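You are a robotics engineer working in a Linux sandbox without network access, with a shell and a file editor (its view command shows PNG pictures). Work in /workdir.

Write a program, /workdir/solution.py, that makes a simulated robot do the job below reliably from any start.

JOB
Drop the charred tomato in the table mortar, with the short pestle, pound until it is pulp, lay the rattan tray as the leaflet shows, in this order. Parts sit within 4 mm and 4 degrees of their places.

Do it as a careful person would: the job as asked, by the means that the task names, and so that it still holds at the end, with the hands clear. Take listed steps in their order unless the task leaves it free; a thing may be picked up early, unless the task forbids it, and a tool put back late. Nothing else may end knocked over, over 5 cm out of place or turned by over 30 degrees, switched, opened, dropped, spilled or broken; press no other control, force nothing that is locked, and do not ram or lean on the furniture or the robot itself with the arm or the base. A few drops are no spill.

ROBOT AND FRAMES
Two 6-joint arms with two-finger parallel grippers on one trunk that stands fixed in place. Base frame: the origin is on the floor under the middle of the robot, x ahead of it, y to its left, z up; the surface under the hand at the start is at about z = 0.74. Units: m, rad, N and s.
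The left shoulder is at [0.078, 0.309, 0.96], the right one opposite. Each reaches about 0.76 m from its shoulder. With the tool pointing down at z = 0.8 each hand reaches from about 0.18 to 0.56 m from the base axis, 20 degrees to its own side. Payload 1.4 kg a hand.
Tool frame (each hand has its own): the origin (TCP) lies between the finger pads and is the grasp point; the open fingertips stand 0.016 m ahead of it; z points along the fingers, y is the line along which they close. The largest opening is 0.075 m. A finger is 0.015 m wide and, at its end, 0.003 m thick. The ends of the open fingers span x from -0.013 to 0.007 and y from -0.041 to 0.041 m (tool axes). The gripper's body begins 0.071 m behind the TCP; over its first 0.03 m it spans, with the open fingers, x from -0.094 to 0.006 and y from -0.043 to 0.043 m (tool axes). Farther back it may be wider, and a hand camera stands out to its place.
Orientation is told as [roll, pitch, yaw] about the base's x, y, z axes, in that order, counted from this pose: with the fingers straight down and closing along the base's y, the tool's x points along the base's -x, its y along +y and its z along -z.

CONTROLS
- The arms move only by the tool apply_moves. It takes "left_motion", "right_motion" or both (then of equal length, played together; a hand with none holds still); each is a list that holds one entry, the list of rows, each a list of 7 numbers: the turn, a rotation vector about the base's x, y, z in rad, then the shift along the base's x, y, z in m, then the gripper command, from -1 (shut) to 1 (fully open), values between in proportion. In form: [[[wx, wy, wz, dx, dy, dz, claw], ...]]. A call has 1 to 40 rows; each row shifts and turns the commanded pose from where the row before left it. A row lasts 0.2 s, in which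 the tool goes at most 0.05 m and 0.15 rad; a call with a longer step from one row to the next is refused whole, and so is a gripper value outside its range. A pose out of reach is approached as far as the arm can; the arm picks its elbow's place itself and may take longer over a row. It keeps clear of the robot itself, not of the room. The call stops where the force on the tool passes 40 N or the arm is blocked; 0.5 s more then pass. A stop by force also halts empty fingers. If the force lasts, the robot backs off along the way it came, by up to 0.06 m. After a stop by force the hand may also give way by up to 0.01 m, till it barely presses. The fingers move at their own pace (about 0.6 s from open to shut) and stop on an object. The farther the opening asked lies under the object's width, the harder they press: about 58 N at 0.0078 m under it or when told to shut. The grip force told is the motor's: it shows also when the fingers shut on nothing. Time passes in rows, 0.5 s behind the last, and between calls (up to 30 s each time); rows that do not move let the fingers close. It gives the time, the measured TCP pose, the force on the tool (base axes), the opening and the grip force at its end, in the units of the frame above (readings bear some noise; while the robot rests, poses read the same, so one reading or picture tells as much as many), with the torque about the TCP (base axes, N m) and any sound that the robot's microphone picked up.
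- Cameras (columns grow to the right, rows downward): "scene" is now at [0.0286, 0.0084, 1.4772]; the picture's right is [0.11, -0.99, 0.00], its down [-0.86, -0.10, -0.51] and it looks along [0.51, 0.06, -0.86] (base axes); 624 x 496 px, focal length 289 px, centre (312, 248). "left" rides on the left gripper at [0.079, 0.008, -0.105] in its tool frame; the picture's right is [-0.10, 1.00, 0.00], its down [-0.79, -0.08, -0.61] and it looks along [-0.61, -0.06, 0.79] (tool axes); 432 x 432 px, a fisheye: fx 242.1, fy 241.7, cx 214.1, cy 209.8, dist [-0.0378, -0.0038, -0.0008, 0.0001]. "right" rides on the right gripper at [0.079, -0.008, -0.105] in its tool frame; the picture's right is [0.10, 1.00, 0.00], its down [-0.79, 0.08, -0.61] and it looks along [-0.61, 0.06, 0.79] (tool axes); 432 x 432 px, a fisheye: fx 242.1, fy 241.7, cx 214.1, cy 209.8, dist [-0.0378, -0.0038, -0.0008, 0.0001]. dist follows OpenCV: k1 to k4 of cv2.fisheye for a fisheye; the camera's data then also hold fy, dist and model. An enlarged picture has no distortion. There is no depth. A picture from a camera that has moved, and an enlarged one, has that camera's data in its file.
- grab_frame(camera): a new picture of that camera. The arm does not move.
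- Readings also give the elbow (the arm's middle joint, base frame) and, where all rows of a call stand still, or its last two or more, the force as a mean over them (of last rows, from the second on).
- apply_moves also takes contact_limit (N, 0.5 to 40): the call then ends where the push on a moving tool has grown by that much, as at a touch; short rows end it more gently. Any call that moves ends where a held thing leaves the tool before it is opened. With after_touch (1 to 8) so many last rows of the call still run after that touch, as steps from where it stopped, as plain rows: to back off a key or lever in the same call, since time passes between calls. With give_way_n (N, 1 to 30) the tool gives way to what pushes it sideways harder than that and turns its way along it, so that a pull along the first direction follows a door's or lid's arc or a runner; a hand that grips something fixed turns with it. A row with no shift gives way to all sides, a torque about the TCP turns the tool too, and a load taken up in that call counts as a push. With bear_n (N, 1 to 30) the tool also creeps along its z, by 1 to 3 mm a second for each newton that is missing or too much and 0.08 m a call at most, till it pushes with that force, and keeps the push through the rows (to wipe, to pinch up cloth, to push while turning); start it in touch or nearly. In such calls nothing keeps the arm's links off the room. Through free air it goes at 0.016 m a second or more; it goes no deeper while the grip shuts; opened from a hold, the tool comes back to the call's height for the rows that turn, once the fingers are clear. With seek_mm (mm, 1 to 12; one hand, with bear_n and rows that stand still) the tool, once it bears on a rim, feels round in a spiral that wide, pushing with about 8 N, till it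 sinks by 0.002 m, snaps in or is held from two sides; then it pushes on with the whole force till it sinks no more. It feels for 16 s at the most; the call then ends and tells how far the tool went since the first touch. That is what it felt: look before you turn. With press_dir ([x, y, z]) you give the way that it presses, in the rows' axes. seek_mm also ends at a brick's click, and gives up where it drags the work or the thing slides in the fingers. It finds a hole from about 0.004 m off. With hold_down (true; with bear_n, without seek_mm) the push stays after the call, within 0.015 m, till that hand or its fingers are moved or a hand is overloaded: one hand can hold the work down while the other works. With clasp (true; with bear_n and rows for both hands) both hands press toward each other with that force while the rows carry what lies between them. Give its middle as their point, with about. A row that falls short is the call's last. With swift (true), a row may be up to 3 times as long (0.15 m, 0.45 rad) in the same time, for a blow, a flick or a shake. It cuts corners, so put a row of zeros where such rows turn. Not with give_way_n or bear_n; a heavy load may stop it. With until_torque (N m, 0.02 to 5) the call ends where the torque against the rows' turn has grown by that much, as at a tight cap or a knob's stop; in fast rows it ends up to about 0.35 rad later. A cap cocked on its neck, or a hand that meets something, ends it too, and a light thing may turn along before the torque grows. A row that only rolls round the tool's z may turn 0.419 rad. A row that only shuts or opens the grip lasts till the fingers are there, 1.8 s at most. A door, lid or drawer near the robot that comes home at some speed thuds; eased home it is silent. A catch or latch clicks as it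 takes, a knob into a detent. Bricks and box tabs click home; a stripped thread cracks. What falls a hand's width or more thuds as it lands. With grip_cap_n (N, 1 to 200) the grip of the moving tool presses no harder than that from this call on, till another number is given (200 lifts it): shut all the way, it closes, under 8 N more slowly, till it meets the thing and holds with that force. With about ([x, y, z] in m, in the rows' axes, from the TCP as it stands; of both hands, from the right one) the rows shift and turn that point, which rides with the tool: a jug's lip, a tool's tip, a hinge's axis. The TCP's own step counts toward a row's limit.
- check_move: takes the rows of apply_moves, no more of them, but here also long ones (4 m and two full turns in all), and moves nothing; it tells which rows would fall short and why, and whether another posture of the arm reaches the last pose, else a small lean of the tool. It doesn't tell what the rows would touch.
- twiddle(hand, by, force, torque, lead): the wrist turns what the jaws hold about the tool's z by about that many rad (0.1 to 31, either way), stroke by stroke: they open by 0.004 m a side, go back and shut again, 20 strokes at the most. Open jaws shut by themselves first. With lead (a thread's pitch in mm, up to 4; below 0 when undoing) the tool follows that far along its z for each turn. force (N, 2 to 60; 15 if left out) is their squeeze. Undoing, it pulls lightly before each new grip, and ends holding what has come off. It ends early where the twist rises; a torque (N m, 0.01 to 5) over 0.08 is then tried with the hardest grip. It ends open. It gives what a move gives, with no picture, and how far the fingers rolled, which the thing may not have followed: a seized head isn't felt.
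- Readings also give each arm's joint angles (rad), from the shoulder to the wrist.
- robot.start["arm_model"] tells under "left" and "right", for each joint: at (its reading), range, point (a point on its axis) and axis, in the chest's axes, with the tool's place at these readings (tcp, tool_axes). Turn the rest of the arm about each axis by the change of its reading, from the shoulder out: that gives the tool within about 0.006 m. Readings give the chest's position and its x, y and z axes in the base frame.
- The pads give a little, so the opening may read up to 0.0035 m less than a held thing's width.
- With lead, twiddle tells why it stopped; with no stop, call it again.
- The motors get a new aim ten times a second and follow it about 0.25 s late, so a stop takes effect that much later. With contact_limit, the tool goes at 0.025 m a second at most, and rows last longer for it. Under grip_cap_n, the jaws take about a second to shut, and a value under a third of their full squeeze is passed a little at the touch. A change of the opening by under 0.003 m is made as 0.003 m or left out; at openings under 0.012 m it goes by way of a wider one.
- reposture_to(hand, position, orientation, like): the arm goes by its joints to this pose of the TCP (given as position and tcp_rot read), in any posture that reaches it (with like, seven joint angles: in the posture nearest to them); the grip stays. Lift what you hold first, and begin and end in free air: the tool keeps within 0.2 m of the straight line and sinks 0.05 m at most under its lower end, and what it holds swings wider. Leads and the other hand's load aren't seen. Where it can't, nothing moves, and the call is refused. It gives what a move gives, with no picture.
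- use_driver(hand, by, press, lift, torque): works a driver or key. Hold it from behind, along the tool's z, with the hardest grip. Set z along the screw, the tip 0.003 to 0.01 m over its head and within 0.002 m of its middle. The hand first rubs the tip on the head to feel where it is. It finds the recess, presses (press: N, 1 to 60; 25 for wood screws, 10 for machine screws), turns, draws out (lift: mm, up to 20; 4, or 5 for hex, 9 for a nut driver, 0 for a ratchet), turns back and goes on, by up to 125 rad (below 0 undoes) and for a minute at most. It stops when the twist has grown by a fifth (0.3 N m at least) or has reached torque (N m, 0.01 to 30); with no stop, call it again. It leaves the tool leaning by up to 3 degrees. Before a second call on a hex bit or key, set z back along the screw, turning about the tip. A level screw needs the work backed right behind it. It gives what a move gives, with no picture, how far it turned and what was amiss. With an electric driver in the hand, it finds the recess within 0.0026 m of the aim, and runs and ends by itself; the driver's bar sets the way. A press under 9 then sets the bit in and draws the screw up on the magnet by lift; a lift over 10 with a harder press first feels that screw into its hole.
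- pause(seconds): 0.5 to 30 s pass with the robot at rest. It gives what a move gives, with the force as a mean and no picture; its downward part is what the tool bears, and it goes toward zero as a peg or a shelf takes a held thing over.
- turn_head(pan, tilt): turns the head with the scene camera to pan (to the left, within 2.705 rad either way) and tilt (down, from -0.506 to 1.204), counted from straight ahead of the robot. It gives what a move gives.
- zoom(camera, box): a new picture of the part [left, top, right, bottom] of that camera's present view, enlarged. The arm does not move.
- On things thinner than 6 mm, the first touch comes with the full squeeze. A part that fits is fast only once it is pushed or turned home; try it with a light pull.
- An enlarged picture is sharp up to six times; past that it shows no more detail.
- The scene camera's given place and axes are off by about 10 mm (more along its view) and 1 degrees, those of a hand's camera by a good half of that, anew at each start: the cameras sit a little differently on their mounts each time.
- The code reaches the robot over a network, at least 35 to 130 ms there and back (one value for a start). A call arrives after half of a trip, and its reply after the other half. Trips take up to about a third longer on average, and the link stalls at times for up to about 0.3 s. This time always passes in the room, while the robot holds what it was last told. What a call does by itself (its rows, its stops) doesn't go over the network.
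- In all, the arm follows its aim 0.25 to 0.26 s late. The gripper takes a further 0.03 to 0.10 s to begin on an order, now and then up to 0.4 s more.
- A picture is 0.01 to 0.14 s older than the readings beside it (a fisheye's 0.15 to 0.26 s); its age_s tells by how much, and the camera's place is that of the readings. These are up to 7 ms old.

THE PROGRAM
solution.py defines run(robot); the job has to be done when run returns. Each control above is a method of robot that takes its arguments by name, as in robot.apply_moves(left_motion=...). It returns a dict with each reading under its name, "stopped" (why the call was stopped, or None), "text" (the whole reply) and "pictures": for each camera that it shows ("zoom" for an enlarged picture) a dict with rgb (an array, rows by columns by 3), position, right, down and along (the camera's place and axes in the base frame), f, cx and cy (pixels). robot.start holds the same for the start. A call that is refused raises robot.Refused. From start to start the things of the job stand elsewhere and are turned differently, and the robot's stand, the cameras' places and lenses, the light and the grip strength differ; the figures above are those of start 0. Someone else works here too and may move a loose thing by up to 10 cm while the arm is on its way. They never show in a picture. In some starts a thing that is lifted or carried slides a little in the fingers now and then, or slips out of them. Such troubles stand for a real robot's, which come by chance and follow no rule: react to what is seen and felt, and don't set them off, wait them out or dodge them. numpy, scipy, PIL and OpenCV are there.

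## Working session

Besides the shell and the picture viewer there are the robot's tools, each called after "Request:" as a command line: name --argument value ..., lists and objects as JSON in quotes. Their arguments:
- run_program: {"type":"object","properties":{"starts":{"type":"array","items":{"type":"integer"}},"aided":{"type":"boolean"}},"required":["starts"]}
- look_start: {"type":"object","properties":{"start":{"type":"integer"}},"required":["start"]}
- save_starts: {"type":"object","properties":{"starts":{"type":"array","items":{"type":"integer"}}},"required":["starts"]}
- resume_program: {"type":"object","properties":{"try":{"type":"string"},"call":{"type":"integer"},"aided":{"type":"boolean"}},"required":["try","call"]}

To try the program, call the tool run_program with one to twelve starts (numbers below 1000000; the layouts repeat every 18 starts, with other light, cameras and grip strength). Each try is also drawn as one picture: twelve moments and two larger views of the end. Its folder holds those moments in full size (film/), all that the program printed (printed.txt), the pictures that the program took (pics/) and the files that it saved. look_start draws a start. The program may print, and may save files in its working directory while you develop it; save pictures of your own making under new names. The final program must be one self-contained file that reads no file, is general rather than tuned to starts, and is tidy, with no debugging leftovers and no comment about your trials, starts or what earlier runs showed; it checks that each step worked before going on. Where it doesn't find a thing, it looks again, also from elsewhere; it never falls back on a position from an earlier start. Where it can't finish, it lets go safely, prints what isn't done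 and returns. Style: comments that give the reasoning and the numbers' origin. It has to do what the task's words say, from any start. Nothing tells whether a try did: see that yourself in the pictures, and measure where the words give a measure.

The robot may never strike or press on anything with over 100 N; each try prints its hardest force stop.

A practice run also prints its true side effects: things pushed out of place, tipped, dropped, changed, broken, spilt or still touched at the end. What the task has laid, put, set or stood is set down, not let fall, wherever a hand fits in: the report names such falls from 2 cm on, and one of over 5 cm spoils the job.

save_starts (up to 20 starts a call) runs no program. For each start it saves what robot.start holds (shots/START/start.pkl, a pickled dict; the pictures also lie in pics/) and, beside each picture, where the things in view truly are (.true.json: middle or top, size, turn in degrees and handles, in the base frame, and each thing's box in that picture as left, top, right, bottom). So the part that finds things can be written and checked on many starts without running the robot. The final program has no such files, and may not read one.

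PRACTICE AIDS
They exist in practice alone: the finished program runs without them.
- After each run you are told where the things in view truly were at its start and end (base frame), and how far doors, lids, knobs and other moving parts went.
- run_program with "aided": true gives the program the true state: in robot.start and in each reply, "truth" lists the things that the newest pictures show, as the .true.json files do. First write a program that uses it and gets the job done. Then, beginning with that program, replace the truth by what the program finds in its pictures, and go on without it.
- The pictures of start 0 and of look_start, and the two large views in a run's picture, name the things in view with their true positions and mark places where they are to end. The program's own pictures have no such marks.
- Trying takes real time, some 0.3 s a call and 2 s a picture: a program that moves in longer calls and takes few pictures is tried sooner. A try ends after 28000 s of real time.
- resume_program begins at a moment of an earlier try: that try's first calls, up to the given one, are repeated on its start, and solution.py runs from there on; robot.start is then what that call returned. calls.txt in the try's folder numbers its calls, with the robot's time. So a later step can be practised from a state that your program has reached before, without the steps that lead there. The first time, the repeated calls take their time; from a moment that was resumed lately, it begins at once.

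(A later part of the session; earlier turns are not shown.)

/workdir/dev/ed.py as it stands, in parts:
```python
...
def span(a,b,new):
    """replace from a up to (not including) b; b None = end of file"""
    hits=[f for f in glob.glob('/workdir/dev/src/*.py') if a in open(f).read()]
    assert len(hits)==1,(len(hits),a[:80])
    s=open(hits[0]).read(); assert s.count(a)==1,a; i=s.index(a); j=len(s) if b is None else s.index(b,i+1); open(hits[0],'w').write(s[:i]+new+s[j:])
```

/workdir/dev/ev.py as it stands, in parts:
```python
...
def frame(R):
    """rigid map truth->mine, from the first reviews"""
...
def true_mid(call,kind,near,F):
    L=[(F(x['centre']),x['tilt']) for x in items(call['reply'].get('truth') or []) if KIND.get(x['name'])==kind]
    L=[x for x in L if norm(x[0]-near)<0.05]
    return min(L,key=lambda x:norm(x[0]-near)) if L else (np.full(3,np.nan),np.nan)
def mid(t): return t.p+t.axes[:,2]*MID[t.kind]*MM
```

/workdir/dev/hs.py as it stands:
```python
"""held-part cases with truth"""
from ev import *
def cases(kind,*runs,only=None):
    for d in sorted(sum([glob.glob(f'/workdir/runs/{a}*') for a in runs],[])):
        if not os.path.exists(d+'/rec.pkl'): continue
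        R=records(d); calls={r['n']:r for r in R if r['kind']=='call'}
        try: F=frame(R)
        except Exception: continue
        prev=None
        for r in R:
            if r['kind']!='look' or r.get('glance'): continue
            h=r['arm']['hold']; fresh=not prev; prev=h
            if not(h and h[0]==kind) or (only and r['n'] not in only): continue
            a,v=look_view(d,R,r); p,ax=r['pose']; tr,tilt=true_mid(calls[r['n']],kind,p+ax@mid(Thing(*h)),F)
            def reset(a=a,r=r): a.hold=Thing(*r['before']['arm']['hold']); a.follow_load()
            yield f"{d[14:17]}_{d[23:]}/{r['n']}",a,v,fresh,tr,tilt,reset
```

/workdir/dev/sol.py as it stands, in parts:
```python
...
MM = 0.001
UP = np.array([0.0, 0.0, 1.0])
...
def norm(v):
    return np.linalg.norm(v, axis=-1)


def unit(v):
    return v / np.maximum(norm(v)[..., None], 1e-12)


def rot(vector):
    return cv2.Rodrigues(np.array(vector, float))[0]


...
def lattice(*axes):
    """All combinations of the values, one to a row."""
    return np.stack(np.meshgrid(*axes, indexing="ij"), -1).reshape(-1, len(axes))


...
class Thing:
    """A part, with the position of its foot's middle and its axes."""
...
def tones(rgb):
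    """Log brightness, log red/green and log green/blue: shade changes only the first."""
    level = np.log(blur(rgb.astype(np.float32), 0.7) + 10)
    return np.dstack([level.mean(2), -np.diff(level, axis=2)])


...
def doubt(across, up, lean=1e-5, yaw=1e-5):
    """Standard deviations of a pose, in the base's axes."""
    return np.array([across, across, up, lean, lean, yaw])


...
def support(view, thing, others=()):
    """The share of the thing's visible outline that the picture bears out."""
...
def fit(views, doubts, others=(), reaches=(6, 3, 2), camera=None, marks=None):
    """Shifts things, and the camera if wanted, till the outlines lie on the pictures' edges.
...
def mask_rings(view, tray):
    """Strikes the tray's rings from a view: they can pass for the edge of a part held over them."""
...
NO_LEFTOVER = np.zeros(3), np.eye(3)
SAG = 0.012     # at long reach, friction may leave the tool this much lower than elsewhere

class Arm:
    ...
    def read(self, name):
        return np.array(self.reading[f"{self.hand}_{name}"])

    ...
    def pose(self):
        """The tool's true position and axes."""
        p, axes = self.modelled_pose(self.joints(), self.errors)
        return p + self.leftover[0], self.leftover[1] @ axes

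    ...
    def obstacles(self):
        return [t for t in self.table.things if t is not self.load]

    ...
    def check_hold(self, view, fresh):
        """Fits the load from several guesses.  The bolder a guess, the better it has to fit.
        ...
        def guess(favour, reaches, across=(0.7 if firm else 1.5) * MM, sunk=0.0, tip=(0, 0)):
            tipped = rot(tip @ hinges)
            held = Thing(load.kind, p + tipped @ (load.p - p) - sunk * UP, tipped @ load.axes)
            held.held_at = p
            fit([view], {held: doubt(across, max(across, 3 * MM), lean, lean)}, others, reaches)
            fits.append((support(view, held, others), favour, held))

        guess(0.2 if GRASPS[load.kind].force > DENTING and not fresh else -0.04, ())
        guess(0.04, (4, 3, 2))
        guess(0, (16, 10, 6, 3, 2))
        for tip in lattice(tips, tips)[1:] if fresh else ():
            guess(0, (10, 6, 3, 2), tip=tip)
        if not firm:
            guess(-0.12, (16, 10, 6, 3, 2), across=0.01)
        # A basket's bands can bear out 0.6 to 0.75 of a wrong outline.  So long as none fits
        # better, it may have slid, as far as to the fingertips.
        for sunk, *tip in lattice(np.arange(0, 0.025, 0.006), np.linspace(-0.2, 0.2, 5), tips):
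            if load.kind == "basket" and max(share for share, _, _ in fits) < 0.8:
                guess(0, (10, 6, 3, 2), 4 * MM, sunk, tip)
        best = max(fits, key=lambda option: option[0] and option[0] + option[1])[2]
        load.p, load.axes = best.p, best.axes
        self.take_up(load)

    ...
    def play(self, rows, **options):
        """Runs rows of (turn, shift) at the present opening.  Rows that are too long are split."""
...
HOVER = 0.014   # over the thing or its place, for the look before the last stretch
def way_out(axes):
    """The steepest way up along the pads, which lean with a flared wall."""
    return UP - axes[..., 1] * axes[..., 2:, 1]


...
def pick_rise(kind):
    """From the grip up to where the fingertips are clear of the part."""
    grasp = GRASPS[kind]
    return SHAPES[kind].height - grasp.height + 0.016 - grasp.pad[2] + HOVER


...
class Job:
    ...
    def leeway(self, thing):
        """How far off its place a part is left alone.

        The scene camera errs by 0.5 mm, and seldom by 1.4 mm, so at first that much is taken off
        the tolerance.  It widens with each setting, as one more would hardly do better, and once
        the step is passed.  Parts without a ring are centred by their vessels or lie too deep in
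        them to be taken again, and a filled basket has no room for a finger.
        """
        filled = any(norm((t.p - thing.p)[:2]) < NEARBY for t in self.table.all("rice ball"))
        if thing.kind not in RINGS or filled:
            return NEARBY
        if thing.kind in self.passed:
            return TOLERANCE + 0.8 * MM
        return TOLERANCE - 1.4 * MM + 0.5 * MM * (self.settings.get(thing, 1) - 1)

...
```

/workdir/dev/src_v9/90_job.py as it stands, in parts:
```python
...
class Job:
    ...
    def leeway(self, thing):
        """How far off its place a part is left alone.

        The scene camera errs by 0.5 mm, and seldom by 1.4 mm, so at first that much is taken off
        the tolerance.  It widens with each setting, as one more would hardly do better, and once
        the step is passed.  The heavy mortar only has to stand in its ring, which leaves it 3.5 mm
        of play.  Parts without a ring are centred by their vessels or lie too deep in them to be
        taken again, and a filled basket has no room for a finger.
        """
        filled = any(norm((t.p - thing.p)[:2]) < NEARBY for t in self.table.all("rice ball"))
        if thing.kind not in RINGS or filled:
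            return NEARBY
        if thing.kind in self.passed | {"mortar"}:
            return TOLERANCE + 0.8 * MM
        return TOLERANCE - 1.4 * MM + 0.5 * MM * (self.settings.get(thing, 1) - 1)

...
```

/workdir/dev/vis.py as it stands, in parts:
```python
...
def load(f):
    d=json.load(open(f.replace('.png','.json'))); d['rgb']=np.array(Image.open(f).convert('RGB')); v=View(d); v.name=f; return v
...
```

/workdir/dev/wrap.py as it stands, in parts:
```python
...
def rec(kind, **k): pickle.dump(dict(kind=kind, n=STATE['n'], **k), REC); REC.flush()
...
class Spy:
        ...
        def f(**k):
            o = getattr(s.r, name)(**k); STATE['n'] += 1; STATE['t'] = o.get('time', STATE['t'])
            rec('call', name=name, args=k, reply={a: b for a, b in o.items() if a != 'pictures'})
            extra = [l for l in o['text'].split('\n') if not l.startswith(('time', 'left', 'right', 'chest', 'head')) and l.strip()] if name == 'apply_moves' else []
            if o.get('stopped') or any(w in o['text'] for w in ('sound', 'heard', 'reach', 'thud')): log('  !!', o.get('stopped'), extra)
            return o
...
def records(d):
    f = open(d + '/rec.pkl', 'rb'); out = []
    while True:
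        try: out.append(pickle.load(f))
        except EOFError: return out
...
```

View /tmp/a.png

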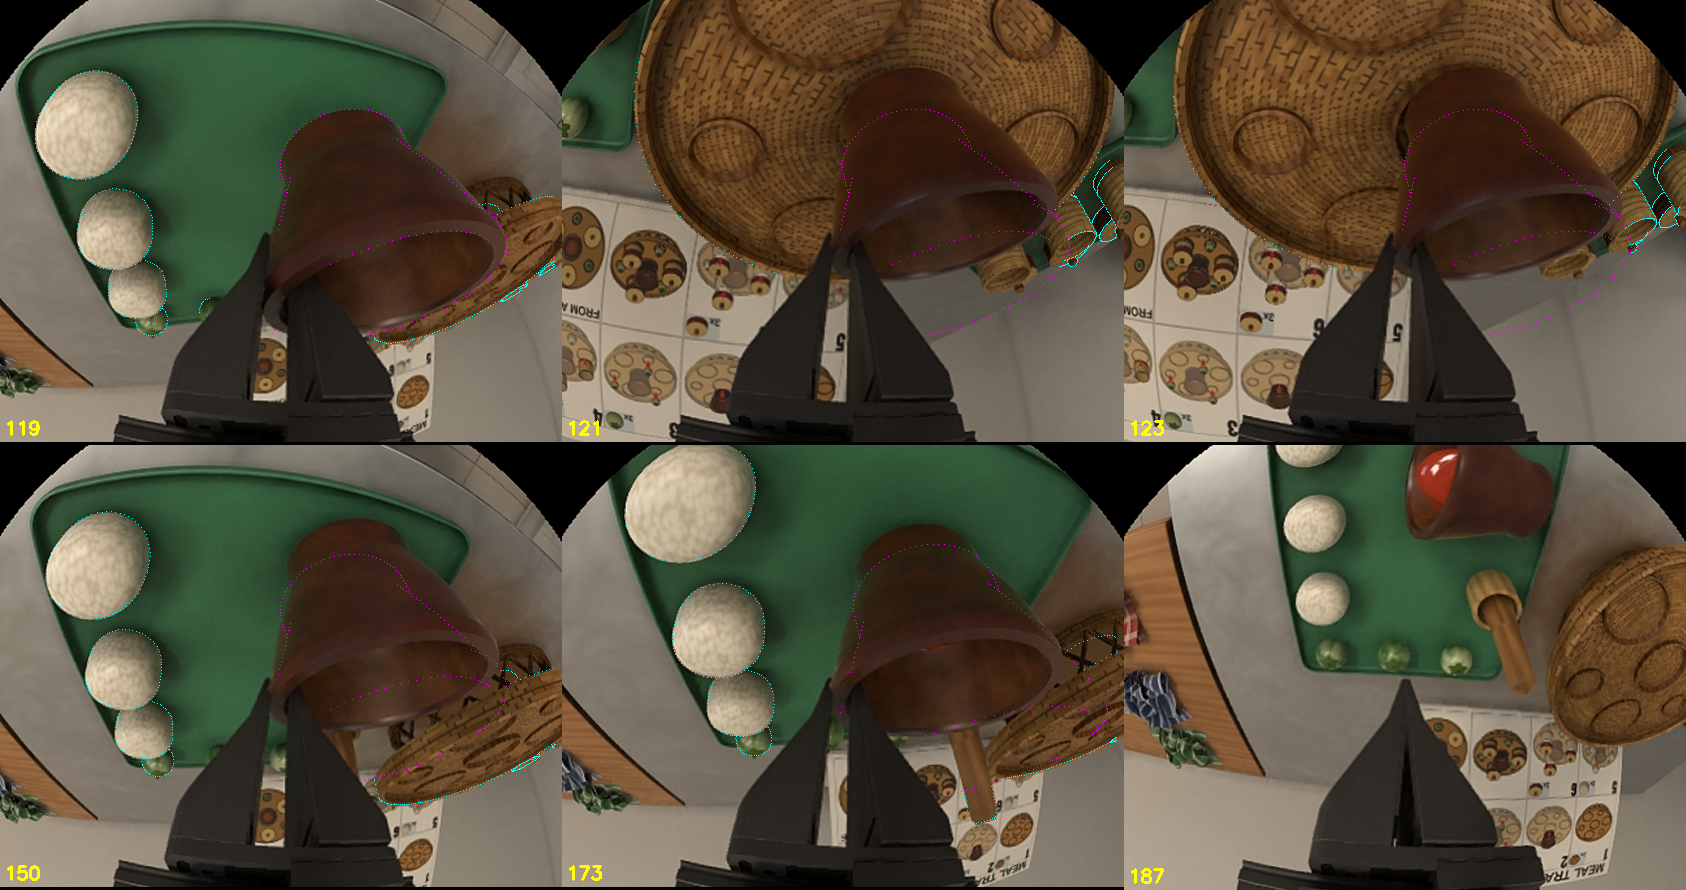

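```bash
cd /workdir/dev && cat > sl3.py <<'E'
from ev import *
from collections import Counter
N=Counter()
for d in sorted(sum([glob.glob(f'/workdir/runs/{a}*') for a in sys.argv[1:]],[])):
    if not os.path.exists(d+'/rec.pkl'): continue
    R=records(d); calls={r['n']:r for r in R if r['kind']=='call'}
    try: F=frame(R)
    except Exception: continue
    prev=None
    for r in R:
        if r['kind']!='look' or r.get('glance'): continue
        h=r['arm']['hold']; fresh=not prev; prev=h
        if not h: continue
        p,ax=r['pose']; m=p+ax@mid(Thing(*h)); tr,tilt=true_mid(calls[r['n']],h[0],m,F); loc=(tr-p)@ax
        if fresh: last=mid(Thing(*r['before']['arm']['hold'])); N[h[0]]+=1
        sl=ax@(loc-last)*1e3; last=loc
        if norm(sl)>(11 if fresh else 5) or norm(tr-m)>5*MM: print(d[14:],r['n'],h[0],'F' if fresh else '','slide',sl.round(0),'err',((tr-m)*1e3).round(0),'T',tilt)
print(N)
E
ls ../runs | cut -c1-3 | uniq -c | tr '\n' ' '; OMP_NUM_THREADS=1 python sl3.py 01[0-9] 02
```

```text
      1 002       1 003       3 004       1 005       1 006       1 007       3 008       2 009       6 010       1 011       8 012      10 013      10 014      10 015       8 016       1 017      10 018       4 019       1 020       8 021      12 022      12 023      10 024 010_start0 156 aubergine  slide [-2. -6. -0.] err [-2. -7.  1.] T 0
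010_start0 158 aubergine  slide [ 1.  0. -4.] err [-2. -7. -2.] T 1
010_start0 487 lid  slide [-1.  0.  3.] err [-5.  2.  4.] T 3
010_start1 133 mortar  slide [-1. -0. -0.] err [5. 2. 0.] T 2
010_start1 163 aubergine  slide [ 2. -3.  2.] err [ 2. -6.  3.] T 6
010_start3 561 lid  slide [ 4. -5. 17.] err [ 4. -9. 17.] T 1
010_start6 175 aubergine  slide [ 1. -6.  2.] err [ 0. -6.  4.] T 0
010_start6 332 basket  slide [-1.  0.  3.] err [ 27. -16. -18.] T 3
010_start7 182 aubergine  slide [-1. -2.  1.] err [-3. -4.  3.] T 1
010_start7 287 basket  slide [-1. -0. -0.] err [ 4. -7. -4.] T 4
010_start7 295 basket  slide [0. 1. 0.] err [  5. -10.  -1.] T 5
010_start7 306 basket  slide [ 1. -0.  1.] err [ 6. -9.  2.] T 18
010_start7 352 basket  slide [-0. -0.  2.] err [ 6. -9. -4.] T 4
010_start7 361 basket  slide [-0. -0. -1.] err [ 4. -7. -5.] T 10
010_start7 373 basket  slide [ 2. -2. -1.] err [ 6. -9. -7.] T 13
010_start7 375 basket  slide [-1.  0.  0.] err [ 2. -4. -4.] T 12
010_start7 382 basket  slide [1. 1. 0.] err [ 3. -3. -4.] T 8
010_start7 390 basket  slide [-1. -1. -0.] err [ 2. -3. -5.] T 8
010_start7 426 basket  slide [ 1.  1. -0.] err [ 7. -4. -5.] T 5
010_start7 434 basket  slide [-1.  0.  0.] err [ 7. -3. -7.] T 7
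010_start7 442 basket  slide [-0. -1. -0.] err [ 7. -5. -7.] T 12
010_start7 448 basket  slide [0. 1. 1.] err [-2.  3. -6.] T 12
010_start7 456 basket  slide [-1.  1. -1.] err [-3.  4. -6.] T 9
010_start7 462 basket  slide [-1. -0.  1.] err [-6.  3. -5.] T 10
012_start20 266 basket  slide [  2.  -2. -10.] err [-1.  1. -2.] T 4
012_start22 154 mortar F slide [ 4. -4.  5.] err [  3. -15.  -2.] T 5
012_start22 156 mortar  slide [-0. -0. -0.] err [  3. -15.  -3.] T 2
012_start22 158 mortar  slide [ 1. -0.  0.] err [  4. -15.  -2.] T 3
012_start22 166 mortar  slide [-0.  0. -0.] err [  4. -15.  -2.] T 4
012_start22 176 mortar  slide [-0.  0.  0.] err [  3. -15.  -2.] T 3
012_start22 191 mortar  slide [-0. -1. -0.] err [  3. -15.  -2.] T 3
012_start22 208 mortar  slide [-0. -0.  0.] err [  2. -15.  -2.] T 3
012_start22 225 mortar  slide [0. 1. 0.] err [  2. -15.  -2.] T 3
012_start22 246 mortar  slide [ 1. -0.  0.] err [  3. -15.  -3.] T 2
012_start22 248 mortar  slide [ 0. -0. -0.] err [  3. -15.  -2.] T 2
012_start22 255 mortar  slide [-0.  0. -0.] err [  3. -15.  -2.] T 3
012_start22 262 mortar  slide [ 0. -0.  1.] err [  3. -15.  -1.] T 2
012_start22 269 mortar  slide [0. 1. 0.] err [  3. -14.  -1.] T 3
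012_start22 276 mortar  slide [-0. -1. -0.] err [  2. -15.  -1.] T 3
012_start22 284 mortar  slide [ 1.  0. -1.] err [  3. -15.  -2.] T 2
012_start22 296 mortar  slide [-3. -0. -4.] err [-1. -1.  0.] T 4
012_start22 471 basket  slide [-1.  0. -6.] err [ 0. -0. -2.] T 1
012_start31 344 aubergine F slide [2. 3. 6.] err [2. 3. 5.] T 1
014_start27 315 rice ball F slide [-11.   4.   3.] err [-9.  3.  1.] T 1
014_start27 317 rice ball  slide [ 0.  1. -1.] err [-6. -7. -1.] T 1
014_start27 319 rice ball  slide [-1. -0.  0.] err [-4. -5.  3.] T 0
014_start28 291 basket  slide [-0.  0. -6.] err [ 4. -1. -7.] T 1
014_start28 293 basket  slide [-0. -0. -0.] err [ 3. -1. -7.] T 3
014_start28 302 basket  slide [ 1. -0. -0.] err [ 4. -2. -7.] T 3
014_start28 308 basket  slide [-1.  0.  1.] err [ 3. -1. -7.] T 3
014_start33 129 mortar F slide [ 3. -4.  5.] err [1. 3. 5.] T 6
014_start33 131 mortar  slide [-0. -1. -0.] err [0. 1. 5.] T 8
014_start33 133 mortar  slide [-1. -0.  0.] err [-1.  1.  5.] T 6
015_start28 71 pestle F slide [3. 1. 3.] err [7. 3. 4.] T 1
015_start28 73 pestle  slide [0. 1. 0.] err [7. 3. 6.] T 6
015_start28 83 pestle  slide [ 1.  0. -0.] err [7. 3. 6.] T 9
015_start28 93 pestle  slide [ 0. -1.  0.] err [7. 2. 6.] T 10
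015_start28 103 pestle  slide [ 1.  0. -0.] err [ 1. -0.  5.] T 11
015_start28 215 aubergine  slide [-0. -1.  1.] err [-6. -3.  3.] T 0
016_start25 120 mortar F slide [ 4. -3.  7.] err [-0.  1.  6.] T 6
016_start25 122 mortar  slide [-0.  1. -1.] err [-0.  1.  5.] T 11
016_start25 124 mortar  slide [-0.  0.  0.] err [-1.  1.  6.] T 6
016_start34 125 mortar  slide [-2.  1. -5.] err [ 0.  4. -0.] T 2
019_start101 273 basket  slide [  8.  -8. -22.] err [  1.  -0. -12.] T 5
019_start101 275 basket  slide [2. 0. 2.] err [  2.  -1. -12.] T 5
019_start101 283 basket  slide [-0. -0. -1.] err [  1.  -1. -13.] T 1
019_start101 290 basket  slide [-0.  0. -0.] err [  0.  -1. -13.] T 0
019_start101 299 basket  slide [1. 1. 0.] err [  1.  -1. -13.] T 0
019_start101 308 basket  slide [ 0. -1. -0.] err [  1.  -2. -13.] T 0
019_start101 317 basket  slide [-0. -1.  0.] err [  0.  -2. -13.] T 0
019_start102 161 aubergine  slide [-1. -1. -5.] err [-1. -0. -5.] T 0
019_start102 272 basket F slide [ 5.  1. -2.] err [ 5. -1. -5.] T 9
019_start102 279 basket  slide [ 1.  0. -1.] err [ 5. -1. -6.] T 7
019_start102 281 basket  slide [ 1. -1. -0.] err [ 6. -2. -6.] T 7
019_start102 287 basket  slide [ 0.  0. -0.] err [ 6. -2. -6.] T 7
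019_start102 293 basket  slide [-1.  0.  0.] err [ 2.  0. -4.] T 7
019_start102 302 basket  slide [ 0. -0. -0.] err [ 3.  0. -5.] T 3
021_start101 265 basket  slide [ 7. -7.  2.] err [-0.  0. -0.] T 15
021_start102 306 basket F slide [10. -6. -0.] err [ 1. -1. -1.] T 7
021_start47 211 aubergine  slide [ 0. -0.  1.] err [ 2.  9. -4.] T 1
022_start51 122 mortar F slide [ 0. -4.  7.] err [1. 2. 5.] T 7
022_start51 124 mortar  slide [-0. -0.  0.] err [-0.  1.  6.] T 9
022_start65 240 basket F slide [ 3. 10. -8.] err [0. 1. 0.] T 6
022_start66 323 basket F slide [  3.  -2. -14.] err [ 0. -0. -1.] T 3
022_start72 251 basket  slide [ 4. -5.  1.] err [-1.  1.  0.] T 6
023_start1001 197 aubergine F slide [2. 1. 1.] err [ 2.  2. -4.] T 1
023_start1001 199 aubergine  slide [ 1. -2.  5.] err [1. 1. 0.] T 1
023_start57 69 pestle F slide [2. 1. 0.] err [6. 3. 0.] T 1
023_start57 71 pestle  slide [-0.  1.  0.] err [5. 4. 1.] T 7
023_start57 80 pestle  slide [ 0. -1. -1.] err [6. 3. 1.] T 10
023_start58 68 pestle  slide [1. 0. 1.] err [5. 2. 2.] T 6
023_start61 69 pestle F slide [1. 0. 0.] err [5. 1. 0.] T 1
023_start61 71 pestle  slide [0. 1. 0.] err [5. 2. 1.] T 6
023_start90 153 aubergine  slide [-2. -1.  1.] err [-4. -2.  3.] T 0
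023_start90 155 aubergine  slide [-1. -0. -0.] err [-5. -3.  2.] T 0
024_start56 151 mortar F slide [  5.   5. -18.] err [  5.   9. -12.] T 2
024_start56 153 mortar  slide [-0. -0. -1.] err [  5.   9. -12.] T 8
024_start56 155 mortar  slide [ 1. -0.  0.] err [  6.  10. -10.] T 11
024_start56 165 mortar  slide [-1.  2.  1.] err [  5.  11. -11.] T 13
024_start56 209 mortar  slide [ 1. -1.  1.] err [  1.  14. -12.] T 15
024_start56 215 mortar  slide [-10.   9.  -1.] err [-10.  23. -13.] T 14
024_start56 217 mortar  slide [ 8. -1.  3.] err [-4. 22. -9.] T 14
024_start56 221 mortar  slide [ 5.  2. -3.] err [-3. 15. -3.] T 14
024_start56 223 mortar  slide [ 7. -4.  1.] err [-1.  7.  1.] T 5
024_start57 67 pestle F slide [1. 1. 0.] err [4. 3. 1.] T 1
024_start57 77 pestle  slide [ 1. -1. -1.] err [ 1.  1. -5.] T 2
024_start59 121 mortar  slide [-11.  -3. -23.] err [-10.  -2. -24.] T 13
024_start59 123 mortar  slide [-0.  0.  0.] err [-10.  -1. -24.] T 10
024_start59 150 mortar  slide [2. 3. 1.] err [ -9.   5. -21.] T 11
024_start59 152 mortar  slide [-1.  1.  3.] err [-10.   6. -19.] T 10
024_start59 171 mortar  slide [ 3. -2. -5.] err [ -7.   5. -24.] T 10
024_start59 173 mortar  slide [-1.  2.  4.] err [  9.   9. -36.] T 7
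024_start74 140 mortar F slide [-7. -5. -9.] err [-0. -3. -3.] T 9
Counter({'aubergine': 316, 'basket': 238, 'rice ball': 231, 'lid': 193, 'mortar': 105, 'tomato': 97, 'pestle': 87})
```

```bash
cd /workdir/dev && grep -A400 "PICK left mortar" ../runs/024_start56/log.txt | cut -c1-170 | grep -v gripped | head -70
```

```text
142 218 PICK left mortar [496.6  37.  808.5] tilt 29
144 226   look [-0.6 -0.4 -0.1] [-0.1 -0.   0. ]
144 226   sight mortar [-0.5  0.6  0. ]
144 226   settle 0 [-0.7 -0.4  8. ] [-0.7 -0.4  8. ] ang 0.6
146 228   look [-1.2 -1.8  0.3] [-0.1  0.1 -0.3]
148 231   settle 2 [-0.8 -3.5  3.1] [-0.6 -0.4 -0.7] ang 0.4
151 235   look [-0.2 -0.6 -0.8] [ 0.   0.2 -0.1] held [-4.8 -8.9  5.3] [ 6.4 -5.  -3.9] lean 9.8
151 235  PUT [495.8  35.3 808.5]
153 237   look [-0.1 -0.1  0.3] [-0.1 -0.1  0.1] held [-0. -0.  0.] [0. 0. 0.] lean 3.7
155 239   look [ 0.  -0.5 -0.4] [0.1 0.1 0. ] held [-0. -0.  0.] [0. 0. 0.] lean 0.5
158 243   settle 3 [-2.9 -0.9  2.5] [-0.1  0.3  2.3] ang 0.4
159 243   settle 0 [-0.2  0.5  2.6] [-0.2  0.5  2.6] ang 0.4
162 247   lower 3 [ 2.2 -1.5 16.4] F [-0.4 -4.2  4.4]
165 249   look [0.6 0.1 0.4] [ 0.1 -0.2  0.1] held [-1.7  0.5 -0.9] [-0.1 -1.5 -2.6] lean 3.3
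177 263   settle 12 [ 3.  -3.5  3.7] [ 1.1 -1.7  2.5] ang 0.4
185 270   settle 7 [ 2.  -3.3  3.4] [ 1.1 -1.2  2.6] ang 0.5
195 280   settle 9 [ 2.  -2.5  3.4] [ 1.5 -1.   2.4] ang 0.6
203 287   settle 7 [ 1.9 -1.7  3.2] [ 1.2 -0.7  2.6] ang 0.5
206 290   lower 3 [ 0.4  0.7 15.4] F [-4.2 -5.7 20.5]
209 293   look [-1.5  3.1 -1.9] [0.5 0.3 0.1] held [-9.8  3.9  1.3] [-2.7 -7.1  1. ] lean 7.6
212 297   !! None []
212 297 SETBACK the left arm fell short
213 299  PUT [496.1  37.5 808.5]
215 301   look [  9.6  -6.  -10.2] [ 0.9  0.5 -1.2] held [-0. -0.  0.] [0. 0. 0.] lean 1.6
217 305   look [-0.4 -4.3  5.1] [-0.2 -0.6  0.3] held [-0. -0.  0.] [0. 0. 0.] lean 0.9
218 306   !! None []
218 306 SETBACK the left arm fell short
219 309  PUT [325.8 205.3 740. ]
221 315   look [-2.7  2.5  0.8] [0.  0.1 0.4] held [11.1  7.8 10. ] [-7.7  6.9 -0. ] lean 13.0
223 317   look [-4.9  4.   1. ] [0.1 0.2 0.8] held [-2.3  5.3  7.1] [-3.6 -1.8  2.3] lean 5.1
225 320   settle 2 [-12.6  19.2  -6.2] [ 1.1  0.2 -0.1] ang 1.0
226 320   settle 0 [ 0.4  3.5 -0.2] [ 0.4  3.5 -0.2] ang 1.3
230 324   lower 4 [ 6.7 -3.4  0.6] F [ 0.7 -0.1 -2.3]
231 325   release off [ 5.9 -2.  -0.7] lean 1.5 F [ 0.  -0.5  3.5]
237 332 tray [479.7  42.3 740. ] 3.4 missing []
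239 332 review tray [-16.1   7.    0. ] mortar [-1.2  3.   0. ]
239 332 PICK left mortar [330.4 206.3 740. ] tilt 29
241 339   look [ 0.1  0.2 -0.3] [-0.4 -0.1  0. ]
241 339   sight mortar [ 0.2 -0.1  0. ]
242 341   settle 1 [-8.5  9.6  0.1] [ 0.2 -1.4 -0. ] ang 1.2
244 342   look [-0.1 -0.6  0.5] [-0.   0.  -0.2]
245 344   settle 1 [ 1.1 -0.1  3.2] [ 0.3 -0.3  1.1] ang 0.4
248 348   look [-0.1  1.  -0.7] [0.1 0.  0. ] held [-3.5 -8.6 -3.6] [ 4.9 -0.9 -3.5] lean 5.1
248 348  PUT [479.7  42.3 808.5]
250 355   look [ 0.  -0.   0.2] [0.3 0.1 0.2] held [-0.  0.  0.] [0. 0. 0.] lean 5.8
252 357   look [ 0.1  0.3 -0.3] [0.1 0.  0. ] held [ 2.5  1.1 -0.2] [-0.2  1.6  0.5] lean 3.1
255 362   settle 3 [-5.9  6.1 -8.1] [-0.3  0.1 -0.6] ang 0.2
257 363   settle 1 [-1.3 -1.3 -0.4] [-1.  -0.3 -0.5] ang 0.3
259 365   settle 1 [-1.2 -1.  -0.4] [-0.1 -0.7  0.5] ang 0.3
260 365   settle 0 [ 0.1 -0.4  0.4] [ 0.1 -0.4  0.4] ang 0.2
263 368   lower 3 [-1.   0.4  0.4] F [-0.2 -0.3 -4.1]
264 370   release off [-2.9 -0.9 -0.4] lean 0.3 F [3.1 1.  2.5]
270 378 review mortar [ 3.4 -0.6  0. ]
270 378 DONE mortar [ 0.2 -1.4  0. ]
270 378 end: real 980 cpu 69
```

```bash
cd /workdir/dev && cat > m1.py <<'E'
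"""cache held cases: m1.py kind runs"""
from hs import *
out=[]; kind=sys.argv[1]
for name,a,v,fresh,tr,tilt,reset in cases(kind,*sys.argv[2:]):
    j=0 if fresh else j+1
    if j>2 and not name.startswith('024') or j>4: continue
    reset(); mask_rings(v,a.table.tray); v.rgb=v.rgb.astype(np.uint8); v.tones=a.cast
    out.append(dict(name=name,v=v,fresh=fresh,tr=tr,tilt=tilt,hold=(a.hold.p,a.hold.axes),pose=a.pose(),others=[(t.kind,t.p,t.axes) for t in a.obstacles()],hand=a.hand,w=a.read('grip_width')))
pickle.dump(out,open(f'/tmp/{kind}.pkl','wb')); print(len(out))
E
OMP_NUM_THREADS=1 python m1.py mortar 012_start22 014 016 019 02
cat > m5.py <<'E'
"""all guesses for each mortar case, from the logged previous hold"""
from hs import *
C=pickle.load(open('/tmp/mortar.pkl','rb')); part=int(sys.argv[1]); out=[]
for c in C[part::2]:
    v=c['v']; v.tones=tones(v.rgb)-v.tones; v.rgb=v.rgb.astype(np.float32); p,axes=c['pose']; h=c['hold']; load=Thing('mortar',p+axes@h[0],axes@h[1]); others=[Thing(*o) for o in c['others']]
    hinges=np.array([axes[:,1],unit(np.cross(axes[:,1],UP))]); fits=[]; tips=[0,.1,-.1]; t0=time.time()
    def guess(tag,reaches,across=0.7*MM,sunk=0,tip=(0,0)):
        tipped=rot(tip@hinges); held=Thing('mortar',p+tipped@(load.p-p)-sunk*way_out(axes),tipped@load.axes); held.held_at=p
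        fit([v],{held:doubt(across,max(across,3*MM),.1,.1)},others,reaches)
        fits.append((tag,sunk,*tip,support(v,held,others),*((c['tr']-held.middle)*1e3),np.degrees(held.lean)-c['tilt']))
    guess(0,()); guess(1,(4,3,2)); guess(2,(16,10,6,3,2))
    for tip in lattice(tips,tips)[1:] if c['fresh'] else (): guess(3,(10,6,3,2),tip=tip)
    for sunk,*tip in lattice(np.arange(0,0.031,0.006),np.linspace(-.2,.2,5),tips): guess(4,(10,6,3,2),4*MM,sunk,tip)
    out.append((c['name'],c['fresh'],np.array(fits),time.time()-t0)); c['v']=None
pickle.dump(out,open(f'/tmp/mg{part}.pkl','wb'))
E
time (OMP_NUM_THREADS=1 timeout 560 python m5.py 0 & OMP_NUM_THREADS=1 timeout 560 python m5.py 1; wait)
```

```text
251
real	7m24.207s
user	13m9.948s
sys	0m1.722s
```

```bash
cd /workdir/dev && cat > m6.py <<'E'
import pickle,numpy as np
np.set_printoptions(precision=2,suppress=True,linewidth=200); norm=np.linalg.norm
G=sorted(sum([pickle.load(open(f'/tmp/mg{k}.pkl','rb')) for k in (0,1)],[]),key=lambda g:g[0]); S=[]
for name,fresh,F,t in G:
    fav=np.array([0.2 if not fresh else -0.04,0.04,0,0,-9])[F[:,0].astype(int)]; b=F[(F[:,4]+fav).argmax()]; L=F[F[:,0]==4]; l=L[L[:,4].argmax()]
    S.append((fresh,F[F[:,0]<4,4].max(),l[4],norm(b[5:8]),norm(l[5:8])))
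    if norm(b[5:8])>4 or S[-1][1]<0.58 or norm(l[5:8])>9: print(name,'F' if fresh else ' ','max %.2f'%S[-1][1],b[4].round(2),b[5:].round(0),'| lat',l[4].round(2),l[5:].round(0))
S=np.array(S); ok=S[:,3]<4; print(np.percentile(S[ok,1],[0,2,10,50]),np.percentile(S[ok,2]-S[ok,1],[50,90,98,100]),np.percentile(S[ok,4],[50,90,100]),np.mean([g[3] for g in G]))
E
python m6.py
```

```text
012_22/156   max 0.89 0.74 [  3. -15.  -4.   2.] | lat 0.86 [  2. -15.  -6.   2.]
012_22/158   max 0.71 0.68 [  4. -15.  -3.  -2.] | lat 0.8 [ 0.  0. -1. -0.]
014_33/129 F max 0.67 0.67 [1. 3. 4. 1.] | lat 0.69 [1. 3. 4. 1.]
014_33/131   max 0.66 0.53 [ 0.  1.  4. -5.] | lat 0.7 [ 3. -2.  0.  1.]
014_33/133   max 0.68 0.55 [-1.  1.  4. -5.] | lat 0.68 [ 3. -2.  0.  1.]
016_25/122   max 0.62 0.53 [-0.  1.  4. -7.] | lat 0.61 [-2.  0.  6. -5.]
016_25/124   max 0.58 0.55 [-1.  1.  5. -5.] | lat 0.67 [2. 3. 2. 2.]
016_34/125   max 0.84 0.82 [ 0.  4. -1.  1.] | lat 0.85 [ 0.  3. -1.  1.]
022_51/124   max 0.67 0.54 [-0.  1.  5. -6.] | lat 0.73 [ 3. -2.  1.  1.]
023_1001/125 F max 0.57 0.57 [-0. -0.  0.  0.] | lat 0.62 [-0.  0.  1.  0.]
024_102/190   max 0.84 0.84 [ 4. -0. -1.  1.] | lat 0.86 [ 4. -0. -1.  1.]
024_102/192   max 0.79 0.78 [ 4. -0. -1.  1.] | lat 0.83 [ 4.  0. -1.  1.]
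024_56/151 F max 0.45 0.45 [  5.   9. -13.   8.] | lat 0.76 [ 3.  0. -0.  0.]
024_56/153   max 0.46 0.39 [  5.   9. -13.  -4.] | lat 0.74 [ 1.  1. -2. -0.]
024_56/155   max 0.38 0.34 [  6.  10. -11. -11.] | lat 0.76 [ 1.  1. -1. -0.]
024_56/165   max 0.35 0.22 [  5.  12. -10. -12.] | lat 0.79 [ 1.  1. -0. -1.]
024_56/209   max 0.44 0.24 [  6.  11. -10. -14.] | lat 0.78 [ 0.  1. -1.  0.]
024_56/252   max 0.76 0.76 [ 1. -1.  0.  1.] | lat 0.82 [ 3. -8. -2.  2.]
024_59/121   max 0.28 0.13 [-10.  -2. -25. -11.] | lat 0.78 [ 0.  1. -0. -0.]
024_59/123   max 0.30 0.11 [-10.  -1. -25.  -8.] | lat 0.85 [ 2.  4. -2.  1.]
024_59/150   max 0.32 0.19 [ -9.   5. -22.  -9.] | lat 0.7 [ 0.  1. -0.  1.]
024_59/152   max 0.26 0.12 [-10.   6. -20.  -8.] | lat 0.72 [ 0.  1. -2.  0.]
024_74/140 F max 0.70 0.7 [-0. -3. -4.  0.] | lat 0.72 [-1. -2. -3.  0.]
024_74/142   max 0.77 0.76 [ 1. -4. -1.  1.] | lat 0.74 [ 2. -3. -1.  1.]
024_74/144   max 0.80 0.74 [ 2. -4. -1.  1.] | lat 0.83 [ 2. -3. -1.  1.]
[0.57 0.64 0.68 0.77] [0.01 0.05 0.08 0.11] [1.91 3.78 9.15] 3.4479899729390544
```

```bash
cd /workdir/dev && cat > /tmp/e.py <<'E'
import sys; sys.path.insert(0,"/workdir/dev"); from ed import *
sub('''            held = Thing(load.kind, p + tipped @ (load.p - p) - sunk * UP, tipped @ load.axes)
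''','''            foot = p + tipped @ (load.p - p) - sunk * way_out(axes)
            held = Thing(load.kind, foot, tipped @ load.axes)
''')
span('''        # A basket's bands can bear out 0.6''','''                guess(0, (10, 6, 3, 2), 4 * MM, sunk, tip)''','''        # So long as no outline fits better than a wrong one may, the load may have slid, as far as
        # to the fingertips.
        depths = np.arange(0, pick_rise(load.kind) - HOVER, 0.006)
        for sunk, *tip in lattice(depths, np.linspace(-0.2, 0.2, 5), tips):
            if max(share for share, _, _ in fits) < CHANCE_FIT.get(load.kind, 0):
''')
sub('''SAG = 0.012 ''','''# The share of a wrong outline that a held part's picture may bear out; a basket's bands add to it.
CHANCE_FIT = {"mortar": 0.55, "basket": 0.8}
SAG = 0.012 ''')
sub('''        the step is passed.  Parts without a ring are centred by their vessels or lie too deep in
        them to be taken again, and a filled basket has no room for a finger.
''','''        the step is passed.  The heavy mortar only has to stand in its ring, which leaves it 3.5 mm
        of play.  Parts without a ring are centred by their vessels or lie too deep in them to be
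        taken again, and a filled basket has no room for a finger.
''')
sub('''if thing.kind in self.passed:''','''if thing.kind in self.passed | {"mortar"}:''')
E
python /tmp/e.py; (OMP_NUM_THREADS=1 python m1.py pestle 022 023 024 & sleep 3; OMP_NUM_THREADS=1 python m1.py lid 023; wait)
cat > m7.py <<'E'
"""perturbed prior: does check_hold find the slide? m7.py kind threshold slides.."""
from hs import *
kind=sys.argv[1]; C=pickle.load(open(f'/tmp/{kind}.pkl','rb')); C=[c for c,b in zip(C[1:],C) if b['fresh'] and not c['fresh']]
sol.mask_rings=lambda *a:None; sup=[]; osup=sol.support
def spy(*a): sup.append(osup(*a)); return sup[-1]
sol.support=spy
class A(Arm):
    def __init__(s,c): s.c=c; s.table=s; s.tray=None
    def obstacles(s): return [Thing(*o) for o in s.c['others']]
    def pose(s): return s.c['pose']
for c in C: v=c['v']; v.tones=tones(v.rgb)-v.tones; v.rgb=v.rgb.astype(np.float32)
for th in map(float,sys.argv[2].split(',')):
  CHANCE_FIT[kind]=th
  for sl in map(float,sys.argv[3:]):
    E=[]
    for c in C:
        a=A(c); p,ax=c['pose']; h=c['hold']; ref=Thing(kind,p+ax@h[0],ax@h[1]); a.load=Thing(kind,ref.p+sl*MM*way_out(ax),ref.axes); sup.clear(); a.check_hold(c['v'],False)
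        E.append((norm(a.load.p-ref.p)*1e3,sup[0],max(sup[:4]),max(sup)))
    E=np.array(E); P=lambda k:np.percentile(E[:,k],[0,10,50,90,100]); print(kind,th,sl,len(E),'err',P(0).round(0),'old',P(1),'max4',P(2),'all',P(3))
E
(OMP_NUM_THREADS=1 python m7.py pestle 0 0 6 12 20 30 > /tmp/ma.txt & sleep 2; OMP_NUM_THREADS=1 python m7.py lid 0 0 3 6 10 > /tmp/mb.txt; OMP_NUM_THREADS=1 python m7.py mortar 0.55 0 5 10 15 >> /tmp/mb.txt; wait); cat /tmp/ma.txt /tmp/mb.txt
```

```text
111
122
pestle 0.0 0.0 34 err [ 0.  0.  0.  0. 12.] old [0.42 0.54 0.95 1.   1.  ] max4 [0.53 0.87 0.97 1.   1.  ] all [0.53 0.87 0.97 1.   1.  ]
pestle 0.0 6.0 34 err [ 0.  0.  1. 11. 16.] old [0.33 0.38 0.71 0.78 0.79] max4 [0.85 0.87 0.95 1.   1.  ] all [0.85 0.87 0.95 1.   1.  ]
pestle 0.0 12.0 34 err [ 1.  5.  9. 13. 16.] old [0.18 0.22 0.5  0.59 0.65] max4 [0.68 0.76 0.9  0.96 1.  ] all [0.68 0.76 0.9  0.96 1.  ]
pestle 0.0 20.0 34 err [ 6.  9. 13. 20. 21.] old [0.17 0.22 0.28 0.4  0.48] max4 [0.35 0.56 0.75 0.92 0.94] all [0.35 0.56 0.75 0.92 0.94]
pestle 0.0 30.0 34 err [ 2.  6. 16. 23. 31.] old [0.09 0.11 0.15 0.31 0.35] max4 [0.45 0.54 0.72 0.93 0.97] all [0.45 0.54 0.72 0.93 0.97]
lid 0.0 0.0 37 err [0. 0. 0. 0. 4.] old [0.41 0.58 0.72 0.77 0.89] max4 [0.58 0.65 0.75 0.83 0.89] all [0.58 0.65 0.75 0.83 0.89]
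lid 0.0 3.0 37 err [0. 0. 2. 3. 5.] old [0.22 0.4  0.57 0.67 0.71] max4 [0.57 0.7  0.79 0.83 0.89] all [0.57 0.7  0.79 0.83 0.89]
lid 0.0 6.0 37 err [0. 1. 2. 4. 6.] old [0.24 0.29 0.39 0.49 0.59] max4 [0.57 0.61 0.75 0.83 0.89] all [0.57 0.61 0.75 0.83 0.89]
lid 0.0 10.0 37 err [ 0.  1.  3. 10. 10.] old [0.2  0.23 0.31 0.38 0.43] max4 [0.42 0.48 0.68 0.81 0.89] all [0.42 0.48 0.68 0.81 0.89]
mortar 0.55 0.0 82 err [ 0.  0.  0.  3. 29.] old [0.13 0.41 0.66 0.8  0.85] max4 [0.31 0.66 0.78 0.84 0.89] all [0.56 0.67 0.78 0.84 0.89]
mortar 0.55 5.0 82 err [ 0.  1.  2.  5. 29.] old [0.07 0.11 0.19 0.3  0.53] max4 [0.28 0.59 0.76 0.85 0.91] all [0.57 0.6  0.76 0.85 0.91]
mortar 0.55 10.0 82 err [ 0.  1.  4. 10. 29.] old [0.06 0.1  0.18 0.27 0.38] max4 [0.29 0.43 0.59 0.8  0.89] all [0.55 0.57 0.69 0.82 0.89]
mortar 0.55 15.0 82 err [ 1.  2.  6. 24. 29.] old [0.04 0.08 0.14 0.24 0.41] max4 [0.23 0.37 0.47 0.59 0.79] all [0.55 0.57 0.63 0.79 0.88]
```

```bash
cd /workdir/dev && cat > m8.py <<'E'
import pickle,numpy as np
np.set_printoptions(precision=2,suppress=True,linewidth=200); norm=np.linalg.norm
G=sum([pickle.load(open(f'/tmp/mg{k}.pkl','rb')) for k in (0,1)],[])
for th in (0.55,0.7,0.75,0.8):
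  for lf in (0,-0.04,-0.08):
    E=[];n=0
    for name,fresh,F,t in G:
        k=(F[:,0]<4).sum()
        while k<len(F) and F[:k,4].max()<th: k+=1
        n+=k; F=F[:k]; fav=np.array([0.2 if not fresh else -0.04,0.04,0,0,lf])[F[:,0].astype(int)]; E.append(norm(F[(F[:,4]+fav).argmax()][5:7]))
    E=np.array(E); print(th,lf,n/len(G),np.nanmean(E).round(2),np.nanpercentile(E,[50,90,97]),np.sort(E[np.isfinite(E)])[-5:])
E
python m8.py
cat > m9.py <<'E'
from hs import *
C=pickle.load(open('/tmp/pestle.pkl','rb'))
for c in C: v=c['v']; v.tones=tones(v.rgb)-v.tones; v.rgb=v.rgb.astype(np.float32)
def check(view,load,others,p,axes,fresh,lean=0.1,tips=[0,.1,-.1],across=1.5*MM,wide=True,lat=0,lf=0):
    hinges=np.array([axes[:,1],unit(np.cross(axes[:,1],UP))]); fits=[]
    def guess(favour,reaches,across=across,sunk=0,tip=(0,0)):
        tipped=rot(tip@hinges); held=Thing(load.kind,p+tipped@(load.p-p)-sunk*UP,tipped@load.axes); held.held_at=p
        fit([view],{held:doubt(across,max(across,3*MM),lean,lean)},others,reaches); fits.append((support(view,held,others),favour,held))
    guess(0.2 if not fresh else -0.04,()); guess(0.04,(4,3,2)); guess(0,(16,10,6,3,2))
    for tip in lattice(tips,tips)[1:] if fresh else (): guess(0,(10,6,3,2),tip=tip)
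    if wide: guess(-0.12,(16,10,6,3,2),0.01)
    for sunk in np.arange(0,0.048,0.006):
        if max(f[0] for f in fits)<lat: guess(lf,(10,6,3,2),sunk=sunk)
    return max(fits,key=lambda o:o[0] and o[0]+o[1])
def trial(slide=0,**k):
    E=[]
    for c in C:
        p,ax=c['pose']; j=0 if c['fresh'] else j+1
        if not j: h=c['hold']
        s,_,t=check(c['v'],Thing('pestle',p+ax@h[0]+(j==1)*slide*MM*UP,ax@h[1]),[Thing(*o) for o in c['others']],p,ax,c['fresh'],**k)
        h=((t.p-p)@ax,ax.T@t.axes); e=(c['tr']-t.middle)*1e3; E.append((j,norm(e[:2]),abs(e[2]),abs(np.degrees(t.lean)-c['tilt'])))
    A=np.array(E); A=A[A[:,0]>0]; print(slide,k,*[np.nanpercentile(A[:,i],[50,90,100]).round(1) for i in (1,2,3)],flush=True)
if sys.argv[1]=='a':
    trial(); trial(lean=0.03,tips=[0]); trial(lean=0.015,tips=[0]); trial(lean=0.03,tips=[0],wide=False,lat=0.95)
else:
    for s in (6,12,25): trial(s); trial(s,lean=0.02,tips=[0],wide=False,lat=0.95)
E
(OMP_NUM_THREADS=1 python m9.py a > /tmp/ma.txt & sleep 2; OMP_NUM_THREADS=1 python m9.py b > /tmp/mb.txt; wait); cat /tmp/ma.txt /tmp/mb.txt
```

```text
0.55 0 6.7848605577689245 1.38 [0.92 2.71 4.03] [ 5.6   8.77 10.8  14.95 15.46]
0.55 -0.04 6.7848605577689245 1.39 [0.92 2.71 4.03] [ 5.6  10.8  11.66 14.95 15.46]
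0.55 -0.08 6.7848605577689245 1.39 [0.92 2.71 4.03] [ 5.6  10.8  11.66 14.95 15.46]
0.7 0 19.60159362549801 1.33 [0.94 2.56 3.93] [ 4.07  4.19  7.   14.95 15.46]
0.7 -0.04 19.60159362549801 1.29 [0.92 2.5  3.88] [ 4.04  4.07  4.19 14.95 15.46]
0.7 -0.08 19.60159362549801 1.28 [0.92 2.39 3.79] [ 4.02  4.07  4.19 14.95 15.46]
0.75 0 35.0996015936255 1.34 [0.92 2.71 3.93] [ 4.07  4.19  7.   14.95 15.46]
0.75 -0.04 35.0996015936255 1.3 [0.92 2.58 3.88] [ 4.04  4.07  4.19 14.95 15.46]
0.75 -0.08 35.0996015936255 1.29 [0.92 2.5  3.79] [ 4.02  4.07  4.19 14.95 15.46]
0.8 0 60.940239043824704 1.41 [0.95 2.8  4.03] [ 4.48  7.    8.97 14.95 15.46]
0.8 -0.04 60.940239043824704 1.3 [0.91 2.6  3.88] [ 4.04  4.07  4.19 14.95 15.46]
0.8 -0.08 60.940239043824704 1.29 [0.92 2.5  3.79] [ 4.02  4.07  4.19 14.95 15.46]
0 {} [0.5 1.3 6.6] [0.3 0.8 5.4] [0.5 1.5 8.8]
0 {'lean': 0.03, 'tips': [0]} [0.6 1.2 2. ] [0.3 0.8 1.2] [0.4 1.2 2.2]
0 {'lean': 0.015, 'tips': [0]} [0.7 1.2 2. ] [0.4 0.8 1.2] [0.3 1.  1.6]
0 {'lean': 0.03, 'tips': [0], 'wide': False, 'lat': 0.95} [0.6 1.2 2. ] [0.3 0.8 1.2] [0.4 1.2 2.2]
6 {} [0.6 1.6 2.2] [0.8 5.8 7.3] [0.7 1.7 2.7]
6 {'lean': 0.02, 'tips': [0], 'wide': False, 'lat': 0.95} [0.8 1.5 2.3] [0.7 5.6 8.1] [0.5 1.4 2. ]
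12 {} [0.8 2.6 6.7] [ 6.3 10.3 13.8] [1.3 3.6 9.8]
12 {'lean': 0.02, 'tips': [0], 'wide': False, 'lat': 0.95} [0.8 1.7 2.4] [0.5 5.8 8.1] [0.6 1.5 2.1]
25 {} [1.6 5.3 7.7] [ 8.  18.2 25.1] [ 2.2  7.8 11.2]
25 {'lean': 0.02, 'tips': [0], 'wide': False, 'lat': 0.95} [0.8 1.6 2.3] [0.5 6.1 8. ] [0.5 1.4 2. ]
```

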